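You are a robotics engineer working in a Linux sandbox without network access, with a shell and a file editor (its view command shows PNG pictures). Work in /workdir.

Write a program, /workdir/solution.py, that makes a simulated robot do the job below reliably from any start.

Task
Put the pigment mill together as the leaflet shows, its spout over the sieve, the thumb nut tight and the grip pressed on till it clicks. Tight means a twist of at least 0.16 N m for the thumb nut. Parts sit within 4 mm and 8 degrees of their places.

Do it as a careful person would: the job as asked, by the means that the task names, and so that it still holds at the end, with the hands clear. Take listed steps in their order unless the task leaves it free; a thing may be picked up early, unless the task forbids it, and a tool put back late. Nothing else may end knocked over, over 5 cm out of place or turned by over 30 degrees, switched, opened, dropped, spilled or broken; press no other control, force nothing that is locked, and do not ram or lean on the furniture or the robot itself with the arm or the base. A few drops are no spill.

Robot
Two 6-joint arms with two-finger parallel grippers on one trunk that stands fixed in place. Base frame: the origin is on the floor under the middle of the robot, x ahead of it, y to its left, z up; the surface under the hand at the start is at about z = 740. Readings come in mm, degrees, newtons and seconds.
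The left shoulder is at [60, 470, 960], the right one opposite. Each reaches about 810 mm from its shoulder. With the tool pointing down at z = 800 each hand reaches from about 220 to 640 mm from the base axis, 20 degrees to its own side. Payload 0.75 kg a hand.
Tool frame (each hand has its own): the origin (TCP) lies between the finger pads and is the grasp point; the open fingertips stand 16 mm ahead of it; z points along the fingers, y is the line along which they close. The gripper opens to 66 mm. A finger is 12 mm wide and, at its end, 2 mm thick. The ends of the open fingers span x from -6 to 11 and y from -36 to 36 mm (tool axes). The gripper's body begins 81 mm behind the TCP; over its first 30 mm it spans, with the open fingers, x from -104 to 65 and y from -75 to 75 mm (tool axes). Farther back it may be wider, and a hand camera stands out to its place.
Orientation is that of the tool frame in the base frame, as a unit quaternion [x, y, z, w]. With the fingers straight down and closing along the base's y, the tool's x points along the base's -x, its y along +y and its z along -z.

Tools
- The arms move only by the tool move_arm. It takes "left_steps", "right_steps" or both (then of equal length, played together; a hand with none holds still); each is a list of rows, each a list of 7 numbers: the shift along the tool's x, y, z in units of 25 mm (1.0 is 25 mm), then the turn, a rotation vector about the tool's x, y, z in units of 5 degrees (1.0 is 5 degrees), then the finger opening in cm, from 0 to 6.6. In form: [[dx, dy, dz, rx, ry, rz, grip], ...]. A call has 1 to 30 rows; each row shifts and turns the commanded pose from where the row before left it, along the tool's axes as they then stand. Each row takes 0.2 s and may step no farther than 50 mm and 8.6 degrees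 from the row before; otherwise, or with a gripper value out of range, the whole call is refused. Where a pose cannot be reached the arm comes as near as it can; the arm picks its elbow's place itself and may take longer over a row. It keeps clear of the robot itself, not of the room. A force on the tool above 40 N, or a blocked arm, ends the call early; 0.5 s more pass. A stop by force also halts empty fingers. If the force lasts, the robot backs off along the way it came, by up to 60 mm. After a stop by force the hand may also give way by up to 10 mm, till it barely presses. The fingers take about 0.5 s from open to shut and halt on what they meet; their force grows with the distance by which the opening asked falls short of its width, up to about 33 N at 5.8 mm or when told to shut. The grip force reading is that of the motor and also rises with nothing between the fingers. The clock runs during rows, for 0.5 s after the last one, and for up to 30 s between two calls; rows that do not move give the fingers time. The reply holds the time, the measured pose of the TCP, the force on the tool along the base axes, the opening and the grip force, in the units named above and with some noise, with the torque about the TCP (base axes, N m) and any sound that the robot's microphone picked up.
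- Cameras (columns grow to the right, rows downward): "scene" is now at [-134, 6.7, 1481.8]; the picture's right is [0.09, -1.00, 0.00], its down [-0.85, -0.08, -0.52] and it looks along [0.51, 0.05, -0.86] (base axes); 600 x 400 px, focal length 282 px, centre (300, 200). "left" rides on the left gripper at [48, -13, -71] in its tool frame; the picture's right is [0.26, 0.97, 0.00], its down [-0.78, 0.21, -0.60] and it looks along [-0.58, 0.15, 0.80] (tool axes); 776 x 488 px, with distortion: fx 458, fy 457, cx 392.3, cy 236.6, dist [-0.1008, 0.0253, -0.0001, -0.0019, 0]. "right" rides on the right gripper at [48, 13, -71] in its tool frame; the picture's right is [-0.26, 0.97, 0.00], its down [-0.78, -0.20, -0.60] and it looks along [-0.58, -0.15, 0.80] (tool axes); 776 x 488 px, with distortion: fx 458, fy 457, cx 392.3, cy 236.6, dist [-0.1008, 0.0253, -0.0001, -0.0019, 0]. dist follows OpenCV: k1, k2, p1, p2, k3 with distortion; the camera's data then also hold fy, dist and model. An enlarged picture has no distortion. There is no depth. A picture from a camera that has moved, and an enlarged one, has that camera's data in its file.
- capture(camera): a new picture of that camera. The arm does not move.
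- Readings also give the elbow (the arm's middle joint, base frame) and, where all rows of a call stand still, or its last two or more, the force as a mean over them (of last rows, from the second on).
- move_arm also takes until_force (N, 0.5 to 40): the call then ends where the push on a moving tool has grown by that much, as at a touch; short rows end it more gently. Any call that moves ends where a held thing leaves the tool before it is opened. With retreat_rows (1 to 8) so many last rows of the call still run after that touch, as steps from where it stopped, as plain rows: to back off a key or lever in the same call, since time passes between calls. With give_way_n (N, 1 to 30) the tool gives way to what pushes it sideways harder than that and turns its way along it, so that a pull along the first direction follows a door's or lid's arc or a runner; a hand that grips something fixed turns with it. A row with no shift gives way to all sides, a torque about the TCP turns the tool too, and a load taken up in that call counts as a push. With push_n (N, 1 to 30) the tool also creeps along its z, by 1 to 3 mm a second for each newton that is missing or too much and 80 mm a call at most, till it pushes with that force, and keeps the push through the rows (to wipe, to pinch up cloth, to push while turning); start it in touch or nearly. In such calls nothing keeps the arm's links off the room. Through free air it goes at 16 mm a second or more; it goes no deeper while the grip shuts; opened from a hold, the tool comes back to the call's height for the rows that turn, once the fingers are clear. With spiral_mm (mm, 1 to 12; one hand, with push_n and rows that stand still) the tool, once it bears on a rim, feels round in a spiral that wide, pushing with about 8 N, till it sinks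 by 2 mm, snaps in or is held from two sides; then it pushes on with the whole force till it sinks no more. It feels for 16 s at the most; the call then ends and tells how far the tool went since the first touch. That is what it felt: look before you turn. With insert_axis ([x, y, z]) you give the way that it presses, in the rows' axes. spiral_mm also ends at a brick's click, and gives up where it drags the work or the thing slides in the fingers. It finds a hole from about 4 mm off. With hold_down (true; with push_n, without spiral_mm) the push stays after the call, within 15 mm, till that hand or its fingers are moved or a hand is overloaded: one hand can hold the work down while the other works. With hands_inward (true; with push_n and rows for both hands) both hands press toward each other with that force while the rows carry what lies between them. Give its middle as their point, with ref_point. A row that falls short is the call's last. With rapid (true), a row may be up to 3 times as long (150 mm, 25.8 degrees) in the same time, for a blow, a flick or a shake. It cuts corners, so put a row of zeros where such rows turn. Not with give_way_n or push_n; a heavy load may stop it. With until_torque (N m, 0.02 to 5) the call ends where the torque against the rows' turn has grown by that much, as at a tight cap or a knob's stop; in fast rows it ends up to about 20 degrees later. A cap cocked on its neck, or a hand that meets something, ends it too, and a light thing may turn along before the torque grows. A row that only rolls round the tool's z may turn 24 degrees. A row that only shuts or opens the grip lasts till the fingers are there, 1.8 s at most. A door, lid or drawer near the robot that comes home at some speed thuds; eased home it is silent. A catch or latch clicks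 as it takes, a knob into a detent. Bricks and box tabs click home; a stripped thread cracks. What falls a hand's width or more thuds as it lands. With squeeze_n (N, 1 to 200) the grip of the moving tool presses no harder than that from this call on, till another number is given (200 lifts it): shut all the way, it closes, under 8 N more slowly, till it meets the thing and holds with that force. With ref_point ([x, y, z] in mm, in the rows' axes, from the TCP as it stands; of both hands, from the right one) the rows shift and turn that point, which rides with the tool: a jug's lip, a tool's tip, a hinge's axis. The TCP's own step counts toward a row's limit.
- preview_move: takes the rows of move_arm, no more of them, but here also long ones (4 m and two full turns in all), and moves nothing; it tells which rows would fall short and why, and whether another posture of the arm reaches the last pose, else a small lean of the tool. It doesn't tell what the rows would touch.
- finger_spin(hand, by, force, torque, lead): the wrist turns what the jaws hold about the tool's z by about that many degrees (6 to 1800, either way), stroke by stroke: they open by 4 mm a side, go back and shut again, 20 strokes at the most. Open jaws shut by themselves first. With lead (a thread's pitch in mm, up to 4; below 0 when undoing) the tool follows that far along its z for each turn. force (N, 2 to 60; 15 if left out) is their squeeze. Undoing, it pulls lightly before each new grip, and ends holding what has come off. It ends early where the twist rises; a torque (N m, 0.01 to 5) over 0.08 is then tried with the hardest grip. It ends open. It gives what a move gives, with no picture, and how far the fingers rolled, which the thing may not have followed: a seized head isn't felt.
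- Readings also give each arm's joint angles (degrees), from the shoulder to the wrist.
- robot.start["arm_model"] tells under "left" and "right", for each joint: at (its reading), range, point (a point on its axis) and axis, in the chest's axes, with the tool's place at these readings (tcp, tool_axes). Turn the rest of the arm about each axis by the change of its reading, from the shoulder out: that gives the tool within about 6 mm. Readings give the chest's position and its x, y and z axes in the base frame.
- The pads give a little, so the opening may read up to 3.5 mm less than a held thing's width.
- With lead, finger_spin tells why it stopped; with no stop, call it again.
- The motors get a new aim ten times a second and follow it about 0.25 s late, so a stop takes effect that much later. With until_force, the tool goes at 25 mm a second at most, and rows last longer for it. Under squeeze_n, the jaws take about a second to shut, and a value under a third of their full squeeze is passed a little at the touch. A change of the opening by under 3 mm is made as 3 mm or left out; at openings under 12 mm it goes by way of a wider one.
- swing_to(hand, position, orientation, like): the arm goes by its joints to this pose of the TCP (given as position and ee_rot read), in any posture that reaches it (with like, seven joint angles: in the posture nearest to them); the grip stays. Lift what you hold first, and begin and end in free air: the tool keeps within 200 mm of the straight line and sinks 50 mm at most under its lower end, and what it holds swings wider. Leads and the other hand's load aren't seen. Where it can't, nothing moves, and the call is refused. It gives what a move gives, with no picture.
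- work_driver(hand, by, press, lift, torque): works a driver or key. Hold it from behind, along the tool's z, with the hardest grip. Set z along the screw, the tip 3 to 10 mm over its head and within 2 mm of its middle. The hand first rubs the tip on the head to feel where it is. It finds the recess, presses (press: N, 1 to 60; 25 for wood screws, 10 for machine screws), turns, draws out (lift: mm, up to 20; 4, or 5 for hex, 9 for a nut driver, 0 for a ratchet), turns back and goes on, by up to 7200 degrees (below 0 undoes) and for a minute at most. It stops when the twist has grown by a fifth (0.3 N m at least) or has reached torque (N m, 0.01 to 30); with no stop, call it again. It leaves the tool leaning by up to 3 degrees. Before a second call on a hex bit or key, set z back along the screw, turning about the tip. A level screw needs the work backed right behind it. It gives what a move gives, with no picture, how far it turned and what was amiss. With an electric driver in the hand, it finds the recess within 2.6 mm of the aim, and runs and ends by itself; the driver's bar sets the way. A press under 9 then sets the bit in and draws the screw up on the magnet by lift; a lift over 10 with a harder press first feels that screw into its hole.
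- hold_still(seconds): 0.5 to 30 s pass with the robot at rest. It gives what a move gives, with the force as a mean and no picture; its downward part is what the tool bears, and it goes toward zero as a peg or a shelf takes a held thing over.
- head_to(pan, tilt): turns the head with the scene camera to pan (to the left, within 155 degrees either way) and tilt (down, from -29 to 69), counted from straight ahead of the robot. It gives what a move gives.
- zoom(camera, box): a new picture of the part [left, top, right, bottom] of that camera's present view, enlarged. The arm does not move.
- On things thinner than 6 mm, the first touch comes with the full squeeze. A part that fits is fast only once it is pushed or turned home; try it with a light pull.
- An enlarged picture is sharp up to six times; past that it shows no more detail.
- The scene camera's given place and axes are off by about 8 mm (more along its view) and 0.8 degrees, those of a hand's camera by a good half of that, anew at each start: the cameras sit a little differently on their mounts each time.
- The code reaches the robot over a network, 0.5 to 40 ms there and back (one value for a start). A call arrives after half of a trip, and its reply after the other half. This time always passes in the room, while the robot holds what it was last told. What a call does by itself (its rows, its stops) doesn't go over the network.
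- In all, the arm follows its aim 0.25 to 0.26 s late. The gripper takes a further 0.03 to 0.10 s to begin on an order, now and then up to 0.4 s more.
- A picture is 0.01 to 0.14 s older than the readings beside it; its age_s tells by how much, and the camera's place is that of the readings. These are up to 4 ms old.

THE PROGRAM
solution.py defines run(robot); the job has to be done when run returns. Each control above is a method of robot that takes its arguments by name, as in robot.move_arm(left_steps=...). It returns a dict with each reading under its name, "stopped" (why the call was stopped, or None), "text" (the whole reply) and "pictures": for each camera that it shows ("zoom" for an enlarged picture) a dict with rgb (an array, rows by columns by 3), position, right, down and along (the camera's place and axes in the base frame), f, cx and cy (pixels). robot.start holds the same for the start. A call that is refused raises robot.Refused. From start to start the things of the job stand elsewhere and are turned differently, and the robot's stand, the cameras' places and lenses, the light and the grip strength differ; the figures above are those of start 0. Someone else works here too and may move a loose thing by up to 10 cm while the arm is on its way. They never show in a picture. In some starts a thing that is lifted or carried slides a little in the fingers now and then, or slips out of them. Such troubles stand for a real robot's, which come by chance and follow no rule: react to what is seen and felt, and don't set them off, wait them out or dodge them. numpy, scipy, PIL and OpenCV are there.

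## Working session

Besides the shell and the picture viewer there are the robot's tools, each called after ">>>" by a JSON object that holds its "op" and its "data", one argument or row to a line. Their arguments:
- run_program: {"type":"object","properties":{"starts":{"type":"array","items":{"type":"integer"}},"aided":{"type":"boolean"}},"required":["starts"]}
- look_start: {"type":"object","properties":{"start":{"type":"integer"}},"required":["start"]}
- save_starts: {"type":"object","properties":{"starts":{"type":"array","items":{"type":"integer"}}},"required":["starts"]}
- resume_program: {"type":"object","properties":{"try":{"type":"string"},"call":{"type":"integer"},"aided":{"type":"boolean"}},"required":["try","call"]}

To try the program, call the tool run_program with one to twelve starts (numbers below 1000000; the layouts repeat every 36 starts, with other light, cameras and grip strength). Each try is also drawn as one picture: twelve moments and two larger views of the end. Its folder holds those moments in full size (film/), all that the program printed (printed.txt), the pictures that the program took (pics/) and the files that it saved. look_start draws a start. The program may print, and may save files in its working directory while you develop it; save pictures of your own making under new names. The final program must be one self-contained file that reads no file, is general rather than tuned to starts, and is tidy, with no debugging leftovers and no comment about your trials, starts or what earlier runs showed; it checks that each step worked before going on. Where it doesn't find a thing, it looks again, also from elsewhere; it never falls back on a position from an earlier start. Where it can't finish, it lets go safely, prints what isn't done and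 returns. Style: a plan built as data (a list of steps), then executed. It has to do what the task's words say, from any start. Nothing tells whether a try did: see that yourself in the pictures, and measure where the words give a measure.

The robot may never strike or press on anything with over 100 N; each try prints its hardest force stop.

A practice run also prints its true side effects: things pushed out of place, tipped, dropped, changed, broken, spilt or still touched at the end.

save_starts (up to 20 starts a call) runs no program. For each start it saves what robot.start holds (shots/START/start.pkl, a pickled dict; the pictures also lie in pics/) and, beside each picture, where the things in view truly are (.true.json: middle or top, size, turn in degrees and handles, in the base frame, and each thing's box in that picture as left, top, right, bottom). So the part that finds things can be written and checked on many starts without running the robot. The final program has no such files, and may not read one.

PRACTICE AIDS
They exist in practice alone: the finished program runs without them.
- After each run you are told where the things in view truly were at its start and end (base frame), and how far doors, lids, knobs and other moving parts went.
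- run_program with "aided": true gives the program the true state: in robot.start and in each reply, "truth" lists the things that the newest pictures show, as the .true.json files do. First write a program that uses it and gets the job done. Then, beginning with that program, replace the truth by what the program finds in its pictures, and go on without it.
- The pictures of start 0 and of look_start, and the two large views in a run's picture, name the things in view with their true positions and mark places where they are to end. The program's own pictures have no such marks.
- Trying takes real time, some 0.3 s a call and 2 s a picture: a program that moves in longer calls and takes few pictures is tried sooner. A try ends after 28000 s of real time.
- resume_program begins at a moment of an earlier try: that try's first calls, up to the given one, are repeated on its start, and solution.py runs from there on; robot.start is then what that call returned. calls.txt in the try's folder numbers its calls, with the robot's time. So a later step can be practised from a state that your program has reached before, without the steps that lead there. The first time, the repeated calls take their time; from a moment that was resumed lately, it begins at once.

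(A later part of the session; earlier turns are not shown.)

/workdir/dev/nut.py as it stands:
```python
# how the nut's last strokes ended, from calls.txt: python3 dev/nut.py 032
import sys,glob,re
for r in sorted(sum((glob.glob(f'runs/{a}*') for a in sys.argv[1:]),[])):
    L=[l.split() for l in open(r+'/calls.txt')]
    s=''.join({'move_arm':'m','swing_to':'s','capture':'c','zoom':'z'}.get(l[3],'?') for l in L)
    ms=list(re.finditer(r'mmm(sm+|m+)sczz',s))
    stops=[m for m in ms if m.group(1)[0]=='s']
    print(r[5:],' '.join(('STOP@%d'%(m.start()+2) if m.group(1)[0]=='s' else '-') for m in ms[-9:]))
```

View /workdir/runs/041_start4023/film.png

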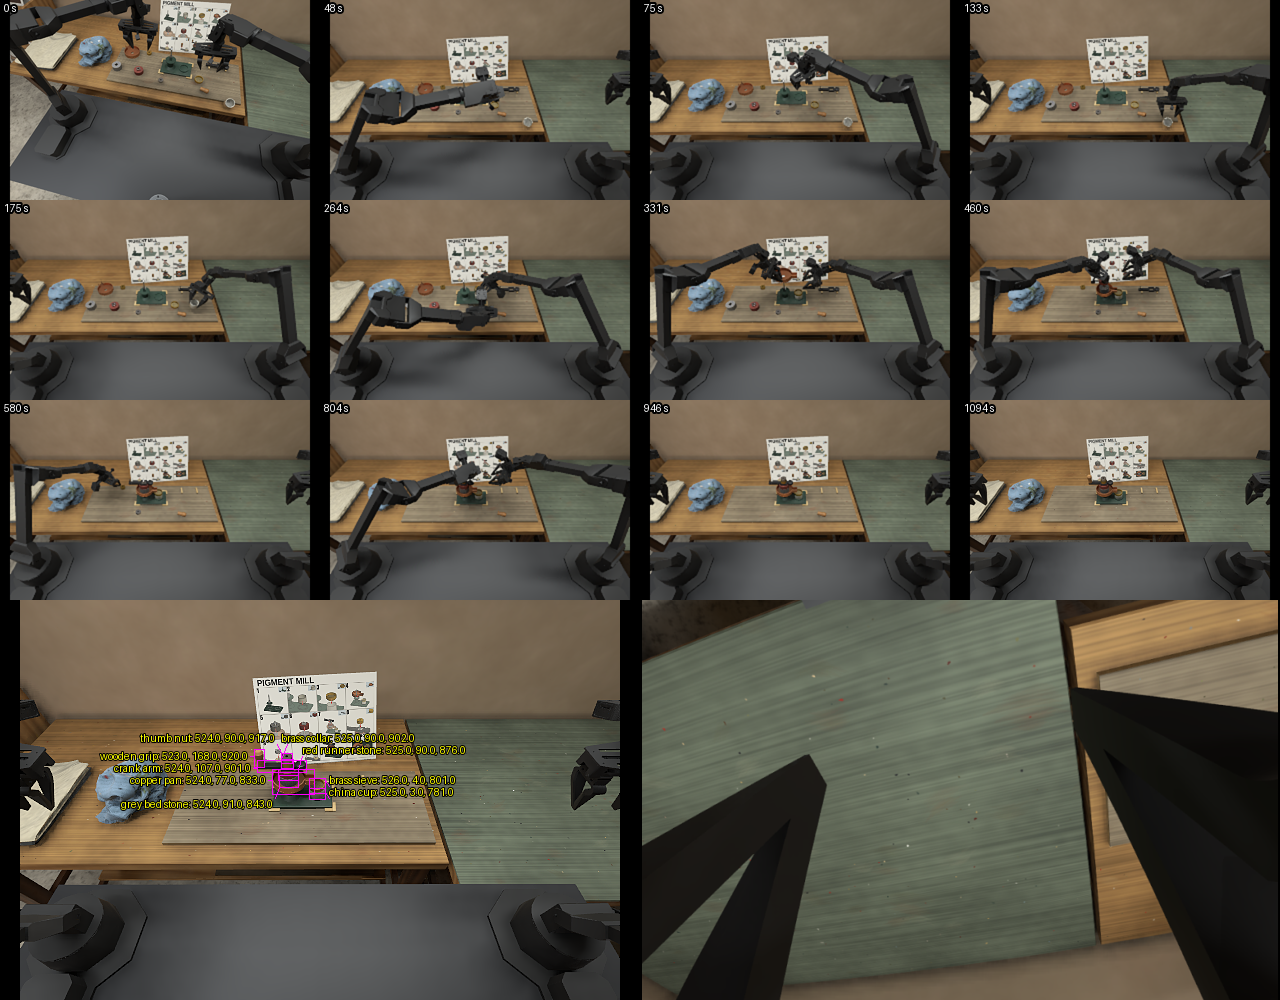

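>>> {"op": "run_program", "data": {
  "starts": [4030,4031,4032,4033,4034,4035,4036,4037,4038]
}}

```text
start 4030: the program ran to its end; ended at 1037 s after 764 calls; force stops 0; side effects: none; picture: runs/042_start4030/film.png
truly, at the start (base frame, mm): china cup middle [312.0, -22.0, 769.0], turned -137.0 degrees; brass sieve middle [407.0, -329.0, 762.0], turned 36.0 degrees; copper pan middle [600.0, 336.0, 763.0], turned 118.0 degrees; grey bed stone middle [367.0, 374.0, 768.0], turned -113.0 degrees; red runner stone middle [408.0, 229.0, 769.0], turned -126.0 degrees; crank arm middle [539.0, -253.0, 780.0], turned -90.0 degrees; brass collar middle [477.0, 337.0, 759.0], turned -174.0 degrees; thumb nut middle [366.0, -158.0, 760.0], turned -102.0 degrees; wooden grip middle [516.0, -369.0, 765.0], turned 57.0 degrees; mill stand middle [474.0, 0.0, 835.0], turned -90.0 degrees; mill work board middle [444.0, 5.0, 751.0], turned -90.0 degrees; blue work t-shirt middle [482.0, 552.0, 784.0], its own corners (two of the hem, then the upper outer ends) [[576.0, 560.0, 744.0], [472.0, 533.0, 742.0], [563.0, 681.0, 752.0], [551.0, 493.0, 741.0]], the middle of its top edge [372.0, 584.0, 744.0], 12% lying open; mill leaflet middle [745.0, -24.0, 873.0], turned -93.0 degrees
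truly, at the end (base frame, mm): china cup middle [474.0, -46.0, 781.0], turned 148.0 degrees; brass sieve middle [474.0, -46.0, 801.0], turned 170.0 degrees; copper pan middle [474.0, 28.0, 833.0], turned -90.0 degrees; grey bed stone middle [474.0, 41.0, 843.0], turned 91.0 degrees; red runner stone middle [474.0, 42.0, 876.0], turned -179.0 degrees; crank arm middle [475.0, 58.0, 901.0], turned -90.0 degrees; brass collar middle [474.0, 41.0, 902.0], turned 66.0 degrees; thumb nut middle [474.0, 41.0, 917.0], turned 45.0 degrees; wooden grip middle [475.0, 120.0, 920.0], turned -132.0 degrees; blue work t-shirt middle [482.0, 552.0, 784.0], its own corners (two of the hem, then the upper outer ends) [[576.0, 560.0, 744.0], [472.0, 533.0, 742.0], [563.0, 681.0, 752.0], [551.0, 493.0, 741.0]], the middle of its top edge [372.0, 584.0, 744.0], 12% lying open
Could not screw the thumb nut tight: the thumb nut is not where it was.
The mill is put together.

start 4031: the program ran to its end; ended at 1109 s after 805 calls; force stops 0; side effects: none; picture: runs/042_start4031/film.png
truly, at the start (base frame, mm): china cup middle [366.0, -103.0, 769.0], turned -43.0 degrees; brass sieve middle [379.0, 74.0, 762.0], turned 180.0 degrees; copper pan middle [566.0, 395.0, 763.0], turned -54.0 degrees; grey bed stone middle [407.0, 443.0, 768.0], turned 143.0 degrees; red runner stone middle [418.0, 344.0, 769.0], turned -44.0 degrees; crank arm middle [589.0, -203.0, 780.0], turned -90.0 degrees; brass collar middle [409.0, 196.0, 759.0], turned -27.0 degrees; thumb nut middle [364.0, -227.0, 760.0], turned 70.0 degrees; wooden grip middle [607.0, -306.0, 765.0], turned -161.0 degrees; mill work board middle [494.0, 55.0, 751.0], turned -90.0 degrees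; mill stand middle [524.0, 50.0, 835.0], turned -90.0 degrees
truly, at the end (base frame, mm): china cup middle [524.0, 4.0, 781.0], turned 33.0 degrees; brass sieve middle [524.0, 5.0, 801.0], turned 136.0 degrees; copper pan middle [523.0, 78.0, 833.0], turned -90.0 degrees; grey bed stone middle [523.0, 91.0, 843.0], turned 90.0 degrees; red runner stone middle [523.0, 91.0, 876.0], turned 0.0 degrees; crank arm middle [522.0, 106.0, 901.0], turned -89.0 degrees; brass collar middle [523.0, 90.0, 902.0], turned -111.0 degrees; thumb nut middle [524.0, 91.0, 917.0], turned -101.0 degrees; wooden grip middle [521.0, 168.0, 920.0], turned -152.0 degrees
Could not put the crank on the runner stone: the crank is not where it was.
The mill is put together.

start 4032: the program ran to its end; ended at 999 s after 667 calls; force stops 0; side effects: none; picture: runs/042_start4032/film.png
truly, at the start (base frame, mm): china cup middle [609.0, -310.0, 764.0], turned -23.0 degrees; brass sieve middle [334.0, -283.0, 762.0], turned -4.0 degrees; copper pan middle [576.0, 361.0, 763.0], turned -155.0 degrees; grey bed stone middle [401.0, 375.0, 768.0], turned -9.0 degrees; red runner stone middle [392.0, 284.0, 769.0], turned -3.0 degrees; crank arm middle [539.0, -253.0, 780.0], turned -90.0 degrees; brass collar middle [399.0, 147.0, 759.0], turned 20.0 degrees; thumb nut middle [385.0, -376.0, 760.0], turned 138.0 degrees; wooden grip middle [285.0, -219.0, 761.0], turned 146.0 degrees; mill stand middle [474.0, 0.0, 835.0], turned -90.0 degrees; mill work board middle [444.0, 5.0, 751.0], turned -90.0 degrees; blue work t-shirt middle [482.0, 552.0, 784.0], its own corners (two of the hem, then the upper outer ends) [[576.0, 560.0, 744.0], [472.0, 533.0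, 742.0], [563.0, 681.0, 752.0], [551.0, 493.0, 741.0]], the middle of its top edge [372.0, 584.0, 744.0], 12% lying open; mill leaflet middle [731.0, 7.0, 873.0], turned -87.0 degrees
truly, at the end (base frame, mm): china cup middle [474.0, -49.0, 781.0], turned 68.0 degrees; brass sieve middle [474.0, -48.0, 801.0], turned 117.0 degrees; copper pan middle [475.0, 26.0, 833.0], turned -90.0 degrees; grey bed stone middle [475.0, 39.0, 843.0], turned 90.0 degrees; red runner stone middle [475.0, 40.0, 876.0], turned 90.0 degrees; crank arm middle [475.0, 57.0, 901.0], turned -90.0 degrees; brass collar middle [474.0, 40.0, 902.0], turned 147.0 degrees; thumb nut middle [475.0, 40.0, 917.0], turned 46.0 degrees; wooden grip middle [476.0, 119.0, 920.0], turned 61.0 degrees; blue work t-shirt middle [482.0, 552.0, 783.0], its own corners (two of the hem, then the upper outer ends) [[576.0, 560.0, 743.0], [472.0, 533.0, 742.0], [563.0, 682.0, 752.0], [551.0, 493.0, 741.0]], the middle of its top edge [372.0, 584.0, 744.0], 12% lying open
The mill is put together.

start 4033: the program ran to its end; ended at 1324 s after 868 calls; force stops 0; side effects: none; picture: runs/042_start4033/film.png
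truly, at the start (base frame, mm): china cup middle [513.0, -335.0, 769.0], turned 41.0 degrees; brass sieve middle [421.0, -208.0, 762.0], turned -89.0 degrees; copper pan middle [619.0, 307.0, 763.0], turned -90.0 degrees; grey bed stone middle [511.0, 328.0, 768.0], turned 132.0 degrees; red runner stone middle [463.0, 174.0, 769.0], turned 55.0 degrees; crank arm middle [639.0, -253.0, 780.0], turned -90.0 degrees; brass collar middle [712.0, 279.0, 747.0], turned 80.0 degrees; thumb nut middle [493.0, -151.0, 760.0], turned 60.0 degrees; wooden grip middle [412.0, -266.0, 765.0], turned 8.0 degrees; mill work board middle [544.0, 5.0, 751.0], turned -90.0 degrees; mill stand middle [574.0, 0.0, 835.0], turned -90.0 degrees
truly, at the end (base frame, mm): china cup middle [574.0, -46.0, 781.0], turned 143.0 degrees; brass sieve middle [574.0, -45.0, 801.0], turned 45.0 degrees; copper pan middle [574.0, 28.0, 833.0], turned -90.0 degrees; grey bed stone middle [574.0, 41.0, 843.0], turned 180.0 degrees; red runner stone middle [574.0, 42.0, 876.0], turned 0.0 degrees; crank arm middle [575.0, 58.0, 901.0], turned -90.0 degrees; brass collar middle [573.0, 42.0, 902.0], turned 13.0 degrees; thumb nut middle [573.0, 41.0, 917.0], turned -3.0 degrees; wooden grip middle [574.0, 119.0, 920.0], turned -180.0 degrees
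Could not put the cup into the ring: the cup is not where it was.
Could not put the crank on the runner stone: the left arm cannot reach that.
Could not put the crank on the runner stone: the left arm cannot reach that.
The mill is put together.

start 4034: the program ran to its end; ended at 1063 s after 692 calls; force stops 0; side effects: none; picture: runs/042_start4034/film.png
truly, at the start (base frame, mm): china cup middle [380.0, -162.0, 769.0], turned -105.0 degrees; brass sieve middle [333.0, -89.0, 758.0], turned -87.0 degrees; copper pan middle [601.0, 373.0, 763.0], turned 158.0 degrees; grey bed stone middle [407.0, 337.0, 768.0], turned -175.0 degrees; red runner stone middle [468.0, 420.0, 765.0], turned 98.0 degrees; crank arm middle [589.0, -253.0, 780.0], turned -90.0 degrees; brass collar middle [413.0, 240.0, 759.0], turned -107.0 degrees; thumb nut middle [451.0, -269.0, 760.0], turned 36.0 degrees; wooden grip middle [444.0, -149.0, 765.0], turned 160.0 degrees; mill work board middle [494.0, 5.0, 751.0], turned -90.0 degrees; mill stand middle [524.0, 0.0, 835.0], turned -90.0 degrees; blue work t-shirt middle [532.0, 552.0, 784.0], its own corners (two of the hem, then the upper outer ends) [[626.0, 560.0, 744.0], [522.0, 533.0, 742.0], [613.0, 681.0, 752.0], [601.0, 493.0, 741.0]], the middle of its top edge [422.0, 584.0, 744.0], 12% lying open
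truly, at the end (base frame, mm): china cup middle [525.0, -49.0, 781.0], turned 1.0 degrees; brass sieve middle [525.0, -50.0, 801.0], turned 123.0 degrees; copper pan middle [525.0, 26.0, 833.0], turned -90.0 degrees; grey bed stone middle [525.0, 39.0, 843.0], turned 89.0 degrees; red runner stone middle [524.0, 38.0, 876.0], turned 0.0 degrees; crank arm middle [525.0, 56.0, 901.0], turned -91.0 degrees; brass collar middle [525.0, 38.0, 902.0], turned 146.0 degrees; thumb nut middle [525.0, 39.0, 917.0], turned -123.0 degrees; wooden grip middle [527.0, 117.0, 920.0], turned 158.0 degrees
The mill is put together.

start 4035: the program ran to its end; ended at 1051 s after 731 calls; force stops 1, the hardest at 40 N; side effects: none; picture: runs/042_start4035/film.png
truly, at the start (base frame, mm): china cup middle [350.0, 1.0, 769.0], turned -25.0 degrees; brass sieve middle [280.0, 130.0, 757.0], turned -163.0 degrees; copper pan middle [550.0, 522.0, 763.0], turned 9.0 degrees; grey bed stone middle [356.0, 554.0, 768.0], turned 87.0 degrees; red runner stone middle [416.0, 409.0, 769.0], turned 172.0 degrees; crank arm middle [539.0, -103.0, 780.0], turned -90.0 degrees; brass collar middle [434.0, 515.0, 759.0], turned 0.0 degrees; thumb nut middle [361.0, 87.0, 760.0], turned 35.0 degrees; wooden grip middle [310.0, -169.0, 765.0], turned -110.0 degrees; mill stand middle [474.0, 150.0, 835.0], turned -90.0 degrees; mill work board middle [444.0, 155.0, 751.0], turned -90.0 degrees
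truly, at the end (base frame, mm): china cup middle [475.0, 101.0, 781.0], turned -54.0 degrees; brass sieve middle [475.0, 100.0, 801.0], turned 19.0 degrees; copper pan middle [475.0, 176.0, 833.0], turned -90.0 degrees; grey bed stone middle [474.0, 190.0, 843.0], turned -180.0 degrees; red runner stone middle [475.0, 190.0, 876.0], turned 1.0 degrees; crank arm middle [476.0, 205.0, 901.0], turned -89.0 degrees; brass collar middle [475.0, 189.0, 902.0], turned 45.0 degrees; thumb nut middle [475.0, 190.0, 917.0], turned 56.0 degrees; wooden grip middle [475.0, 267.0, 920.0], turned 117.0 degrees
Could not screw the thumb nut tight: the left arm was stopped: stopped in row 1 (left hand): the force on the tool passed its limit at 40 N (the readings are from after the stop); the commanded pose is now the measured one.
The mill is put together.

start 4036: the program ran to its end; ended at 1041 s after 682 calls; force stops 0; side effects: none; picture: runs/042_start4036/film.png
truly, at the start (base frame, mm): china cup middle [332.0, -371.0, 769.0], turned -118.0 degrees; brass sieve middle [466.0, -256.0, 762.0], turned -75.0 degrees; copper pan middle [600.0, 337.0, 763.0], turned -171.0 degrees; grey bed stone middle [545.0, 145.0, 768.0], turned -165.0 degrees; red runner stone middle [409.0, 143.0, 769.0], turned 0.0 degrees; crank arm middle [539.0, -253.0, 780.0], turned -90.0 degrees; brass collar middle [423.0, 239.0, 759.0], turned 1.0 degrees; thumb nut middle [465.0, -325.0, 760.0], turned -104.0 degrees; wooden grip middle [646.0, -309.0, 753.0], turned 148.0 degrees; mill stand middle [474.0, 0.0, 835.0], turned -90.0 degrees; mill work board middle [444.0, 5.0, 751.0], turned -90.0 degrees; mill leaflet middle [721.0, 27.0, 873.0], turned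 -86.0 degrees
truly, at the end (base frame, mm): china cup middle [474.0, -49.0, 781.0], turned 152.0 degrees; brass sieve middle [474.0, -50.0, 801.0], turned -30.0 degrees; copper pan middle [475.0, 26.0, 833.0], turned -90.0 degrees; grey bed stone middle [475.0, 39.0, 843.0], turned -90.0 degrees; red runner stone middle [474.0, 39.0, 876.0], turned 90.0 degrees; crank arm middle [474.0, 56.0, 901.0], turned -90.0 degrees; brass collar middle [475.0, 39.0, 902.0], turned -119.0 degrees; thumb nut middle [474.0, 39.0, 917.0], turned 103.0 degrees; wooden grip middle [474.0, 117.0, 920.0], turned -89.0 degrees; blue work t-shirt middle [482.0, 552.0, 784.0], its own corners (two of the hem, then the upper outer ends) [[576.0, 560.0, 744.0], [472.0, 533.0, 742.0], [563.0, 681.0, 752.0], [551.0, 493.0, 741.0]], the middle of its top edge [372.0, 584.0, 744.0], 12% lying open
Could not put the bed stone on the post: the bed stone is not where it was.
The mill is put together.

start 4037: the program ran to its end; ended at 1156 s after 823 calls; force stops 0; side effects: none; picture: runs/042_start4037/film.png
truly, at the start (base frame, mm): china cup middle [413.0, -71.0, 769.0], turned -5.0 degrees; brass sieve middle [477.0, -271.0, 762.0], turned 96.0 degrees; copper pan middle [664.0, 351.0, 763.0], turned 161.0 degrees; grey bed stone middle [483.0, 335.0, 768.0], turned 46.0 degrees; red runner stone middle [610.0, 471.0, 765.0], turned 97.0 degrees; crank arm middle [639.0, -203.0, 780.0], turned -90.0 degrees; brass collar middle [489.0, 198.0, 759.0], turned -1.0 degrees; thumb nut middle [455.0, -140.0, 760.0], turned -43.0 degrees; wooden grip middle [494.0, -418.0, 753.0], turned 83.0 degrees; mill work board middle [544.0, 55.0, 751.0], turned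 -90.0 degrees; mill stand middle [574.0, 50.0, 835.0], turned -90.0 degrees
truly, at the end (base frame, mm): china cup middle [575.0, 3.0, 781.0], turned -76.0 degrees; brass sieve middle [576.0, 4.0, 801.0], turned 3.0 degrees; copper pan middle [574.0, 78.0, 833.0], turned -90.0 degrees; grey bed stone middle [575.0, 90.0, 843.0], turned 90.0 degrees; red runner stone middle [575.0, 91.0, 876.0], turned 0.0 degrees; crank arm middle [575.0, 107.0, 901.0], turned -90.0 degrees; brass collar middle [575.0, 91.0, 902.0], turned -94.0 degrees; thumb nut middle [574.0, 91.0, 917.0], turned 176.0 degrees; wooden grip middle [575.0, 168.0, 920.0], turned -131.0 degrees
The mill is put together.

start 4038: the program ran to its end; ended at 1186 s after 794 calls; force stops 0; side effects: none; picture: runs/042_start4038/film.png
truly, at the start (base frame, mm): china cup middle [368.0, -339.0, 769.0], turned -113.0 degrees; brass sieve middle [656.0, -280.0, 758.0], turned -112.0 degrees; copper pan middle [624.0, 374.0, 763.0], turned -102.0 degrees; grey bed stone middle [453.0, 467.0, 765.0], turned 73.0 degrees; red runner stone middle [455.0, 297.0, 769.0], turned 110.0 degrees; crank arm middle [589.0, -203.0, 780.0], turned -90.0 degrees; brass collar middle [594.0, 232.0, 759.0], turned 7.0 degrees; thumb nut middle [439.0, -217.0, 760.0], turned 134.0 degrees; wooden grip middle [379.0, -30.0, 765.0], turned 21.0 degrees; mill work board middle [494.0, 55.0, 751.0], turned -90.0 degrees; mill stand middle [524.0, 50.0, 835.0], turned -90.0 degrees
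truly, at the end (base frame, mm): china cup middle [524.0, 3.0, 781.0], turned 52.0 degrees; brass sieve middle [524.0, 3.0, 801.0], turned -46.0 degrees; copper pan middle [524.0, 78.0, 833.0], turned -90.0 degrees; grey bed stone middle [524.0, 90.0, 843.0], turned -90.0 degrees; red runner stone middle [524.0, 90.0, 876.0], turned -180.0 degrees; crank arm middle [525.0, 106.0, 901.0], turned -90.0 degrees; brass collar middle [524.0, 90.0, 902.0], turned -120.0 degrees; thumb nut middle [524.0, 91.0, 917.0], turned 5.0 degrees; wooden grip middle [525.0, 168.0, 920.0], turned 43.0 degrees
Could not put the sieve on the cup: the right arm was stopped: stopped in row 6 (right hand): the held thing left the tool; the commanded pose is now the measured one.
Could not put the crank on the runner stone: the left arm was stopped: stopped in row 11 (left hand): the held thing left the tool; the commanded pose is now the measured one.
The mill is put together.
```

```bash
cd /workdir && python3 dev/nut.py 042; python3 - <<'E'
L=[l.split() for l in open('runs/042_start4035/calls.txt')]
s=''.join({'move_arm':'m','swing_to':'s','capture':'c','zoom':'z'}.get(l[3],'?') for l in L)
for i in range(400,len(s),60): print(i, L[i][1], s[i:i+60])
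E
grep -v -E "move_arm$|swing_to$|capture$|zoom$" runs/042_start4035/calls.txt | head; ls runs/042_start4035
```

```text
042_start4030 - - - - - - - STOP@667 STOP@677
042_start4031 - - - - - - - STOP@691 STOP@701
042_start4032 - - - - - - - STOP@580 STOP@590
042_start4033 - - - - - - - STOP@774 STOP@784
042_start4034 - - - - - - - STOP@585 STOP@595
042_start4035 - - - - - - - STOP@636 STOP@646
042_start4036 - - - - - - STOP@607 STOP@617
042_start4037 - - - - - - - STOP@745 STOP@755
042_start4038 - - - - - STOP@700 STOP@710
400 510.7 czzmczzmmmczzmczzmmczzmmsmszzzzzzzzzzzzmcmcmmmmcmmmczzmczzmm
460 577.2 mczzmmczzmmsmszzzzzzzzzzzzmcmcmmmmcmmmmczzmmczzmmczzmmmczzmm
520 665.5 smmczzmsczzmmmmmmmmmsczzmmmmmmmmmsczzmmmmmmmmmsczzmmmmmmmmms
580 811.6 czzmmmmmsczzmmmmmsczzmmmmmmmsczzmmssmmmssmsmmczzmsczzmmmmsms
640 922.1 czzmmmmsmsczzmmsmszzzzzzzzzzzzmcmcmmmcmmmmczzmmczzmmmmmczzmm
700 998.6 mmmmmmmczzmmsmmczzmmmmmmmmmmsms
7 10.2 s head_to
calls.txt
film
film.png
pics
printed.txt
solution.py
```

```bash
cd /workdir && grep -l "cannot reach" runs/0{2[4-9],3,4}*/printed.txt 2>/dev/null; python3 - <<'E'
L=[l.split() for l in open('runs/042_start4033/calls.txt')]
s=''.join({'move_arm':'m','swing_to':'s','capture':'c','zoom':'z'}.get(l[3],'?') for l in L)
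for i in range(380,660,70): print(i, L[i][1], s[i:i+70])
E
ls runs/042_start4033/pics | grep -E "left.png" | awk -F_ '$1>440 && $1<640' | tr '\n' ' '
```

```text
runs/026_start50/printed.txt
runs/026_start52/printed.txt
runs/042_start4033/printed.txt
380 546.3 mmcsscmmmcmmmmmmmszzzzzzzzmcmcmmmmcmcmmmmmcmcmmmmcsscmmcmmmmmmszzzzzzz
450 653.9 zmcmcmmmmcmmmczzmmczzmmmczzmczzmmczzmmczzmsmszzzzzzzzmcmcmmmmcmmmmczzm
520 769.8 mczzmmmmmczzmmczzmsmszzzzzzzzmcmcmmmmcmcmmmmmsmcmcmmmcmmmczzmmczzmmczz
590 883.7 mmmczzmsmmczzmsczzmmmmmmmmmmmmmmmmmmmmmmmmmsczzmmmmmmmmmmmmmmmmmmmmmmm
448_left.png 450_left.png 456_left.png 458_left.png 464_left.png 466_left.png 472_left.png 475_left.png 478_left.png 495_left.png 497_left.png 503_left.png 507_left.png 512_left.png 518_left.png 523_left.png 528_left.png 533_left.png 549_left.png 551_left.png 557_left.png 562_left.png 567_left.png 575_left.png 581_left.png 615_left.png 617_left.png 621_left.png 625_left.png 631_left.png 636_left.png 
```

>>> {"op": "run_program", "data": {
  "starts": [4039,4040,4041,4042,4043,4044,4045,4046,4047]
}}

```text
start 4039: the program ran to its end; ended at 1106 s after 757 calls; force stops 0; side effects: none; picture: runs/043_start4039/film.png
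truly, at the start (base frame, mm): china cup middle [660.0, -228.0, 764.0], turned -75.0 degrees; brass sieve middle [381.0, 52.0, 762.0], turned -63.0 degrees; copper pan middle [593.0, 343.0, 763.0], turned 175.0 degrees; grey bed stone middle [568.0, 242.0, 768.0], turned -180.0 degrees; red runner stone middle [427.0, 207.0, 769.0], turned 149.0 degrees; crank arm middle [589.0, -203.0, 780.0], turned -90.0 degrees; brass collar middle [449.0, 292.0, 759.0], turned -100.0 degrees; thumb nut middle [417.0, -34.0, 760.0], turned 53.0 degrees; wooden grip middle [324.0, -133.0, 757.0], turned 132.0 degrees; mill work board middle [494.0, 55.0, 751.0], turned -90.0 degrees; mill stand middle [524.0, 50.0, 835.0], turned -90.0 degrees
truly, at the end (base frame, mm): china cup middle [525.0, 4.0, 781.0], turned 1.0 degrees; brass sieve middle [525.0, 4.0, 801.0], turned -17.0 degrees; copper pan middle [524.0, 78.0, 833.0], turned -90.0 degrees; grey bed stone middle [523.0, 91.0, 843.0], turned -89.0 degrees; red runner stone middle [524.0, 90.0, 876.0], turned 179.0 degrees; crank arm middle [524.0, 106.0, 901.0], turned -91.0 degrees; brass collar middle [524.0, 90.0, 902.0], turned 152.0 degrees; thumb nut middle [523.0, 91.0, 917.0], turned 177.0 degrees; wooden grip middle [524.0, 168.0, 920.0], turned -176.0 degrees
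Could not put the runner stone on the bed stone: the left arm was stopped: stopped in row 5 (left hand): the held thing left the tool; the commanded pose is now the measured one.
The mill is put together.

start 4040: the program ran to its end; ended at 1099 s after 679 calls; force stops 0; side effects: none; picture: runs/043_start4040/film.png
truly, at the start (base frame, mm): china cup middle [359.0, -384.0, 769.0], turned -47.0 degrees; brass sieve middle [436.0, -581.0, 762.0], turned 6.0 degrees; copper pan middle [621.0, 144.0, 760.0], turned 43.0 degrees; grey bed stone middle [445.0, 147.0, 768.0], turned 4.0 degrees; red runner stone middle [387.0, 67.0, 769.0], turned -177.0 degrees; crank arm middle [539.0, -453.0, 780.0], turned -90.0 degrees; brass collar middle [522.0, -34.0, 759.0], turned 149.0 degrees; thumb nut middle [316.0, -584.0, 760.0], turned 72.0 degrees; wooden grip middle [562.0, -240.0, 765.0], turned 129.0 degrees; mill stand middle [474.0, -200.0, 835.0], turned -90.0 degrees; mill work board middle [444.0, -195.0, 751.0], turned -90.0 degrees; blue work t-shirt middle [482.0, 353.0, 784.0], its own corners (two of the hem, then the upper outer ends) [[576.0, 361.0, 744.0], [471.0, 334.0, 742.0], [563.0, 481.0, 752.0], [551.0, 293.0, 741.0]], the middle of its top edge [372.0, 384.0, 744.0], 12% lying open; mill leaflet middle [739.0, -257.0, 873.0], turned -96.0 degrees
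truly, at the end (base frame, mm): china cup middle [475.0, -247.0, 781.0], turned -106.0 degrees; brass sieve middle [474.0, -247.0, 801.0], turned -35.0 degrees; copper pan middle [475.0, -171.0, 833.0], turned -89.0 degrees; grey bed stone middle [475.0, -159.0, 843.0], turned -89.0 degrees; red runner stone middle [476.0, -158.0, 876.0], turned 89.0 degrees; crank arm middle [475.0, -141.0, 901.0], turned -89.0 degrees; brass collar middle [475.0, -158.0, 902.0], turned -177.0 degrees; thumb nut middle [475.0, -159.0, 917.0], turned 30.0 degrees; wooden grip middle [475.0, -80.0, 920.0], turned 125.0 degrees; blue work t-shirt middle [482.0, 353.0, 784.0], its own corners (two of the hem, then the upper outer ends) [[576.0, 361.0, 744.0], [471.0, 334.0, 742.0], [563.0, 481.0, 752.0], [551.0, 293.0, 741.0]], the middle of its top edge [372.0, 384.0, 744.0], 12% lying open
Could not put the runner stone on the bed stone: the runner stone is not where it was.
The mill is put together.

start 4041: the program ran to its end; ended at 1251 s after 874 calls; force stops 0; side effects: none; picture: runs/043_start4041/film.png
truly, at the start (base frame, mm): china cup middle [281.0, 30.0, 765.0], turned -33.0 degrees; brass sieve middle [308.0, -83.0, 762.0], turned -132.0 degrees; copper pan middle [573.0, 459.0, 763.0], turned 80.0 degrees; grey bed stone middle [347.0, 527.0, 768.0], turned -18.0 degrees; red runner stone middle [392.0, 355.0, 769.0], turned -54.0 degrees; crank arm middle [539.0, -103.0, 780.0], turned -90.0 degrees; brass collar middle [568.0, 323.0, 759.0], turned 23.0 degrees; thumb nut middle [283.0, -234.0, 753.0], turned -61.0 degrees; wooden grip middle [427.0, -128.0, 765.0], turned 109.0 degrees; mill work board middle [444.0, 155.0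, 751.0], turned -90.0 degrees; mill stand middle [474.0, 150.0, 835.0], turned -90.0 degrees; blue work t-shirt middle [482.0, 702.0, 784.0], its own corners (two of the hem, then the upper outer ends) [[576.0, 710.0, 744.0], [472.0, 683.0, 742.0], [563.0, 831.0, 752.0], [551.0, 643.0, 741.0]], the middle of its top edge [372.0, 734.0, 744.0], 12% lying open
truly, at the end (base frame, mm): china cup middle [476.0, 101.0, 781.0], turned 174.0 degrees; brass sieve middle [476.0, 100.0, 801.0], turned -56.0 degrees; copper pan middle [476.0, 176.0, 833.0], turned -90.0 degrees; grey bed stone middle [476.0, 190.0, 843.0], turned 90.0 degrees; red runner stone middle [476.0, 189.0, 876.0], turned 90.0 degrees; crank arm middle [476.0, 206.0, 901.0], turned -90.0 degrees; brass collar middle [476.0, 189.0, 902.0], turned -112.0 degrees; thumb nut middle [475.0, 189.0, 917.0], turned -64.0 degrees; wooden grip middle [476.0, 267.0, 920.0], turned 101.0 degrees
Could not put the cup into the ring: the cup does not sit in its place.
Could not put the pan on the post, its spout over the sieve: the pan is not where it was.
Could not put the crank on the runner stone: the right arm was stopped: stopped in row 4 (right hand): the held thing left the tool; the commanded pose is now the measured one.
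The mill is put together.

start 4042: the program ran to its end; ended at 1081 s after 794 calls; force stops 0; side effects: none; picture: runs/043_start4042/film.png
truly, at the start (base frame, mm): china cup middle [451.0, -261.0, 769.0], turned -98.0 degrees; brass sieve middle [284.0, -105.0, 758.0], turned 59.0 degrees; copper pan middle [569.0, 351.0, 763.0], turned -91.0 degrees; grey bed stone middle [344.0, 268.0, 768.0], turned -103.0 degrees; red runner stone middle [471.0, 231.0, 769.0], turned 124.0 degrees; crank arm middle [539.0, -253.0, 780.0], turned -90.0 degrees; brass collar middle [438.0, 415.0, 754.0], turned -38.0 degrees; thumb nut middle [284.0, -306.0, 753.0], turned -155.0 degrees; wooden grip middle [375.0, -36.0, 765.0], turned 19.0 degrees; mill stand middle [474.0, 0.0, 835.0], turned -90.0 degrees; mill work board middle [444.0, 5.0, 751.0], turned -90.0 degrees; blue work t-shirt middle [482.0, 552.0, 784.0], its own corners (two of the hem, then the upper outer ends) [[576.0, 560.0, 744.0], [472.0, 533.0, 742.0], [563.0, 681.0, 752.0], [551.0, 493.0, 741.0]], the middle of its top edge [372.0, 584.0, 744.0], 12% lying open; mill leaflet middle [720.0, -47.0, 873.0], turned -86.0 degrees
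truly, at the end (base frame, mm): china cup middle [476.0, -48.0, 781.0], turned 157.0 degrees; brass sieve middle [476.0, -48.0, 801.0], turned -94.0 degrees; copper pan middle [476.0, 27.0, 833.0], turned -90.0 degrees; grey bed stone middle [476.0, 39.0, 843.0], turned 0.0 degrees; red runner stone middle [476.0, 39.0, 876.0], turned -90.0 degrees; crank arm middle [477.0, 55.0, 901.0], turned -90.0 degrees; brass collar middle [475.0, 39.0, 902.0], turned 152.0 degrees; thumb nut middle [475.0, 39.0, 917.0], turned -53.0 degrees; wooden grip middle [477.0, 117.0, 920.0], turned -128.0 degrees; blue work t-shirt middle [482.0, 552.0, 784.0], its own corners (two of the hem, then the upper outer ends) [[576.0, 560.0, 744.0], [472.0, 533.0, 742.0], [563.0, 681.0, 752.0], [551.0, 493.0, 741.0]], the middle of its top edge [372.0, 584.0, 744.0], 12% lying open
Could not put the runner stone on the bed stone: the runner stone has slid in the fingers.
The mill is put together.

start 4043: the program ran to its end; ended at 1068 s after 693 calls; force stops 0; side effects: none; picture: runs/043_start4043/film.png
truly, at the start (base frame, mm): china cup middle [554.0, -431.0, 769.0], turned -148.0 degrees; brass sieve middle [300.0, -146.0, 762.0], turned -45.0 degrees; copper pan middle [611.0, 246.0, 761.0], turned 16.0 degrees; grey bed stone middle [355.0, 340.0, 768.0], turned 103.0 degrees; red runner stone middle [396.0, 138.0, 769.0], turned -147.0 degrees; crank arm middle [539.0, -303.0, 780.0], turned -90.0 degrees; brass collar middle [448.0, 232.0, 759.0], turned -6.0 degrees; thumb nut middle [322.0, -231.0, 760.0], turned 47.0 degrees; wooden grip middle [476.0, -454.0, 760.0], turned -88.0 degrees; mill stand middle [474.0, -50.0, 835.0], turned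 -90.0 degrees; mill work board middle [444.0, -45.0, 751.0], turned -90.0 degrees
truly, at the end (base frame, mm): china cup middle [473.0, -99.0, 781.0], turned 47.0 degrees; brass sieve middle [472.0, -99.0, 801.0], turned -150.0 degrees; copper pan middle [474.0, -23.0, 833.0], turned -90.0 degrees; grey bed stone middle [474.0, -9.0, 843.0], turned -1.0 degrees; red runner stone middle [473.0, -10.0, 876.0], turned -90.0 degrees; crank arm middle [473.0, 6.0, 901.0], turned -90.0 degrees; brass collar middle [473.0, -10.0, 902.0], turned -98.0 degrees; thumb nut middle [474.0, -10.0, 917.0], turned -69.0 degrees; wooden grip middle [472.0, 67.0, 920.0], turned 171.0 degrees; blue work t-shirt middle [482.0, 502.0, 784.0], its own corners (two of the hem, then the upper outer ends) [[576.0, 510.0, 744.0], [472.0, 483.0, 742.0], [563.0, 631.0, 752.0], [551.0, 443.0, 741.0]], the middle of its top edge [372.0, 534.0, 744.0], 12% lying open
The mill is put together.

start 4044: the program ran to its end; ended at 1141 s after 786 calls; force stops 0; side effects: none; picture: runs/043_start4044/film.png
truly, at the start (base frame, mm): china cup middle [364.0, -381.0, 769.0], turned 28.0 degrees; brass sieve middle [328.0, -241.0, 762.0], turned 28.0 degrees; copper pan middle [569.0, 347.0, 763.0], turned -28.0 degrees; grey bed stone middle [394.0, 375.0, 768.0], turned -80.0 degrees; red runner stone middle [397.0, 242.0, 769.0], turned -108.0 degrees; crank arm middle [539.0, -253.0, 780.0], turned -90.0 degrees; brass collar middle [406.0, 148.0, 759.0], turned -26.0 degrees; thumb nut middle [278.0, -386.0, 755.0], turned 91.0 degrees; wooden grip middle [474.0, -214.0, 765.0], turned -132.0 degrees; mill stand middle [474.0, 0.0, 835.0], turned -90.0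 degrees; mill work board middle [444.0, 5.0, 751.0], turned -90.0 degrees; mill leaflet middle [728.0, 38.0, 873.0], turned -92.0 degrees
truly, at the end (base frame, mm): china cup middle [474.0, -48.0, 781.0], turned -63.0 degrees; brass sieve middle [475.0, -48.0, 801.0], turned 147.0 degrees; copper pan middle [475.0, 26.0, 833.0], turned -90.0 degrees; grey bed stone middle [475.0, 39.0, 843.0], turned 179.0 degrees; red runner stone middle [475.0, 40.0, 876.0], turned 179.0 degrees; crank arm middle [476.0, 56.0, 901.0], turned -91.0 degrees; brass collar middle [475.0, 39.0, 902.0], turned -102.0 degrees; thumb nut middle [475.0, 40.0, 917.0], turned 108.0 degrees; wooden grip middle [476.0, 118.0, 920.0], turned -127.0 degrees; blue work t-shirt middle [482.0, 552.0, 784.0], its own corners (two of the hem, then the upper outer ends) [[576.0, 560.0, 744.0], [472.0, 533.0, 742.0], [563.0, 681.0, 752.0], [551.0, 493.0, 741.0]], the middle of its top edge [372.0, 584.0, 744.0], 12% lying open
Could not put the cup into the ring: the cup does not sit in its place.
Could not put the pan on the post, its spout over the sieve: the pan is not where it was.
The mill is put together.

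start 4045: the program ran to its end; ended at 1083 s after 704 calls; force stops 0; side effects: none; picture: runs/043_start4045/film.png
truly, at the start (base frame, mm): china cup middle [318.0, -202.0, 769.0], turned -153.0 degrees; brass sieve middle [307.0, 10.0, 762.0], turned -121.0 degrees; copper pan middle [507.0, 254.0, 763.0], turned 105.0 degrees; grey bed stone middle [388.0, 370.0, 768.0], turned 5.0 degrees; red runner stone middle [357.0, 230.0, 769.0], turned 116.0 degrees; crank arm middle [539.0, -253.0, 780.0], turned -90.0 degrees; brass collar middle [344.0, 145.0, 759.0], turned -165.0 degrees; thumb nut middle [314.0, -86.0, 760.0], turned 107.0 degrees; wooden grip middle [442.0, -378.0, 765.0], turned -107.0 degrees; mill stand middle [474.0, 0.0, 835.0], turned -90.0 degrees; mill work board middle [444.0, 5.0, 751.0], turned -90.0 degrees
truly, at the end (base frame, mm): china cup middle [475.0, -48.0, 781.0], turned -37.0 degrees; brass sieve middle [476.0, -48.0, 801.0], turned 148.0 degrees; copper pan middle [475.0, 26.0, 833.0], turned -89.0 degrees; grey bed stone middle [474.0, 39.0, 843.0], turned -91.0 degrees; red runner stone middle [475.0, 39.0, 876.0], turned -179.0 degrees; crank arm middle [475.0, 55.0, 901.0], turned -89.0 degrees; brass collar middle [475.0, 39.0, 902.0], turned 69.0 degrees; thumb nut middle [475.0, 40.0, 917.0], turned -60.0 degrees; wooden grip middle [474.0, 117.0, 920.0], turned 67.0 degrees; blue work t-shirt middle [482.0, 552.0, 784.0], its own corners (two of the hem, then the upper outer ends) [[576.0, 560.0, 744.0], [472.0, 533.0, 742.0], [563.0, 681.0, 752.0], [551.0, 493.0, 741.0]], the middle of its top edge [372.0, 584.0, 744.0], 12% lying open
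Could not put the cup into the ring: the right arm was stopped: stopped in row 7 (right hand): the held thing left the tool; the commanded pose is now the measured one.
Could not put the pan on the post, its spout over the sieve: it is not clear how the pan lies.
Could not put the pan on the post, its spout over the sieve: the left arm was stopped: stopped in row 8 (left hand): the held thing left the tool; the commanded pose is now the measured one.
The mill is put together.

start 4046: the program ran to its end; ended at 1076 s after 780 calls; force stops 0; side effects: none; picture: runs/043_start4046/film.png
truly, at the start (base frame, mm): china cup middle [444.0, -264.0, 769.0], turned 77.0 degrees; brass sieve middle [347.0, -99.0, 762.0], turned 97.0 degrees; copper pan middle [557.0, 377.0, 763.0], turned -164.0 degrees; grey bed stone middle [405.0, 328.0, 768.0], turned 31.0 degrees; red runner stone middle [418.0, 220.0, 769.0], turned -65.0 degrees; crank arm middle [539.0, -203.0, 780.0], turned -90.0 degrees; brass collar middle [345.0, 468.0, 753.0], turned -32.0 degrees; thumb nut middle [300.0, -218.0, 760.0], turned 94.0 degrees; wooden grip middle [335.0, -352.0, 761.0], turned -98.0 degrees; mill stand middle [474.0, 50.0, 835.0], turned -90.0 degrees; mill work board middle [444.0, 55.0, 751.0], turned -90.0 degrees; mill leaflet middle [745.0, 44.0, 873.0], turned -98.0 degrees
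truly, at the end (base frame, mm): china cup middle [477.0, 0.0, 781.0], turned 2.0 degrees; brass sieve middle [477.0, 1.0, 801.0], turned 22.0 degrees; copper pan middle [476.0, 76.0, 833.0], turned -90.0 degrees; grey bed stone middle [476.0, 88.0, 843.0], turned 0.0 degrees; red runner stone middle [476.0, 89.0, 876.0], turned 1.0 degrees; crank arm middle [476.0, 105.0, 901.0], turned -90.0 degrees; brass collar middle [476.0, 88.0, 902.0], turned 144.0 degrees; thumb nut middle [476.0, 89.0, 917.0], turned 149.0 degrees; wooden grip middle [476.0, 167.0, 920.0], turned 42.0 degrees
Could not put the cup into the ring: the cup is not where it was.
The mill is put together.

start 4047: the program ran to its end; ended at 1014 s after 661 calls; force stops 0; side effects: none; picture: runs/043_start4047/film.png
truly, at the start (base frame, mm): china cup middle [454.0, -272.0, 769.0], turned -76.0 degrees; brass sieve middle [442.0, -177.0, 762.0], turned 40.0 degrees; copper pan middle [565.0, 352.0, 763.0], turned 70.0 degrees; grey bed stone middle [371.0, 292.0, 768.0], turned -170.0 degrees; red runner stone middle [546.0, 186.0, 769.0], turned 177.0 degrees; crank arm middle [539.0, -253.0, 780.0], turned -90.0 degrees; brass collar middle [458.0, 190.0, 759.0], turned -15.0 degrees; thumb nut middle [342.0, 17.0, 760.0], turned -16.0 degrees; wooden grip middle [487.0, -384.0, 765.0], turned 82.0 degrees; mill stand middle [474.0, 0.0, 835.0], turned -90.0 degrees; mill work board middle [444.0, 5.0, 751.0], turned -90.0 degrees; blue work t-shirt middle [482.0, 553.0, 784.0], its own corners (two of the hem, then the upper outer ends) [[576.0, 561.0, 744.0], [471.0, 534.0, 742.0], [563.0, 681.0, 752.0], [551.0, 493.0, 741.0]], the middle of its top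 edge [372.0, 584.0, 744.0], 12% lying open
truly, at the end (base frame, mm): china cup middle [474.0, -47.0, 781.0], turned 179.0 degrees; brass sieve middle [474.0, -48.0, 801.0], turned 25.0 degrees; copper pan middle [475.0, 26.0, 833.0], turned -90.0 degrees; grey bed stone middle [475.0, 39.0, 843.0], turned -91.0 degrees; red runner stone middle [475.0, 39.0, 876.0], turned -180.0 degrees; crank arm middle [475.0, 55.0, 901.0], turned -90.0 degrees; brass collar middle [474.0, 39.0, 902.0], turned -76.0 degrees; thumb nut middle [475.0, 40.0, 917.0], turned 76.0 degrees; wooden grip middle [475.0, 117.0, 920.0], turned 75.0 degrees; blue work t-shirt middle [482.0, 553.0, 784.0], its own corners (two of the hem, then the upper outer ends) [[576.0, 561.0, 744.0], [471.0, 534.0, 742.0], [563.0, 681.0, 752.0], [551.0, 493.0, 741.0]], the middle of its top edge [372.0, 584.0, 744.0], 12% lying open
The mill is put together.
```

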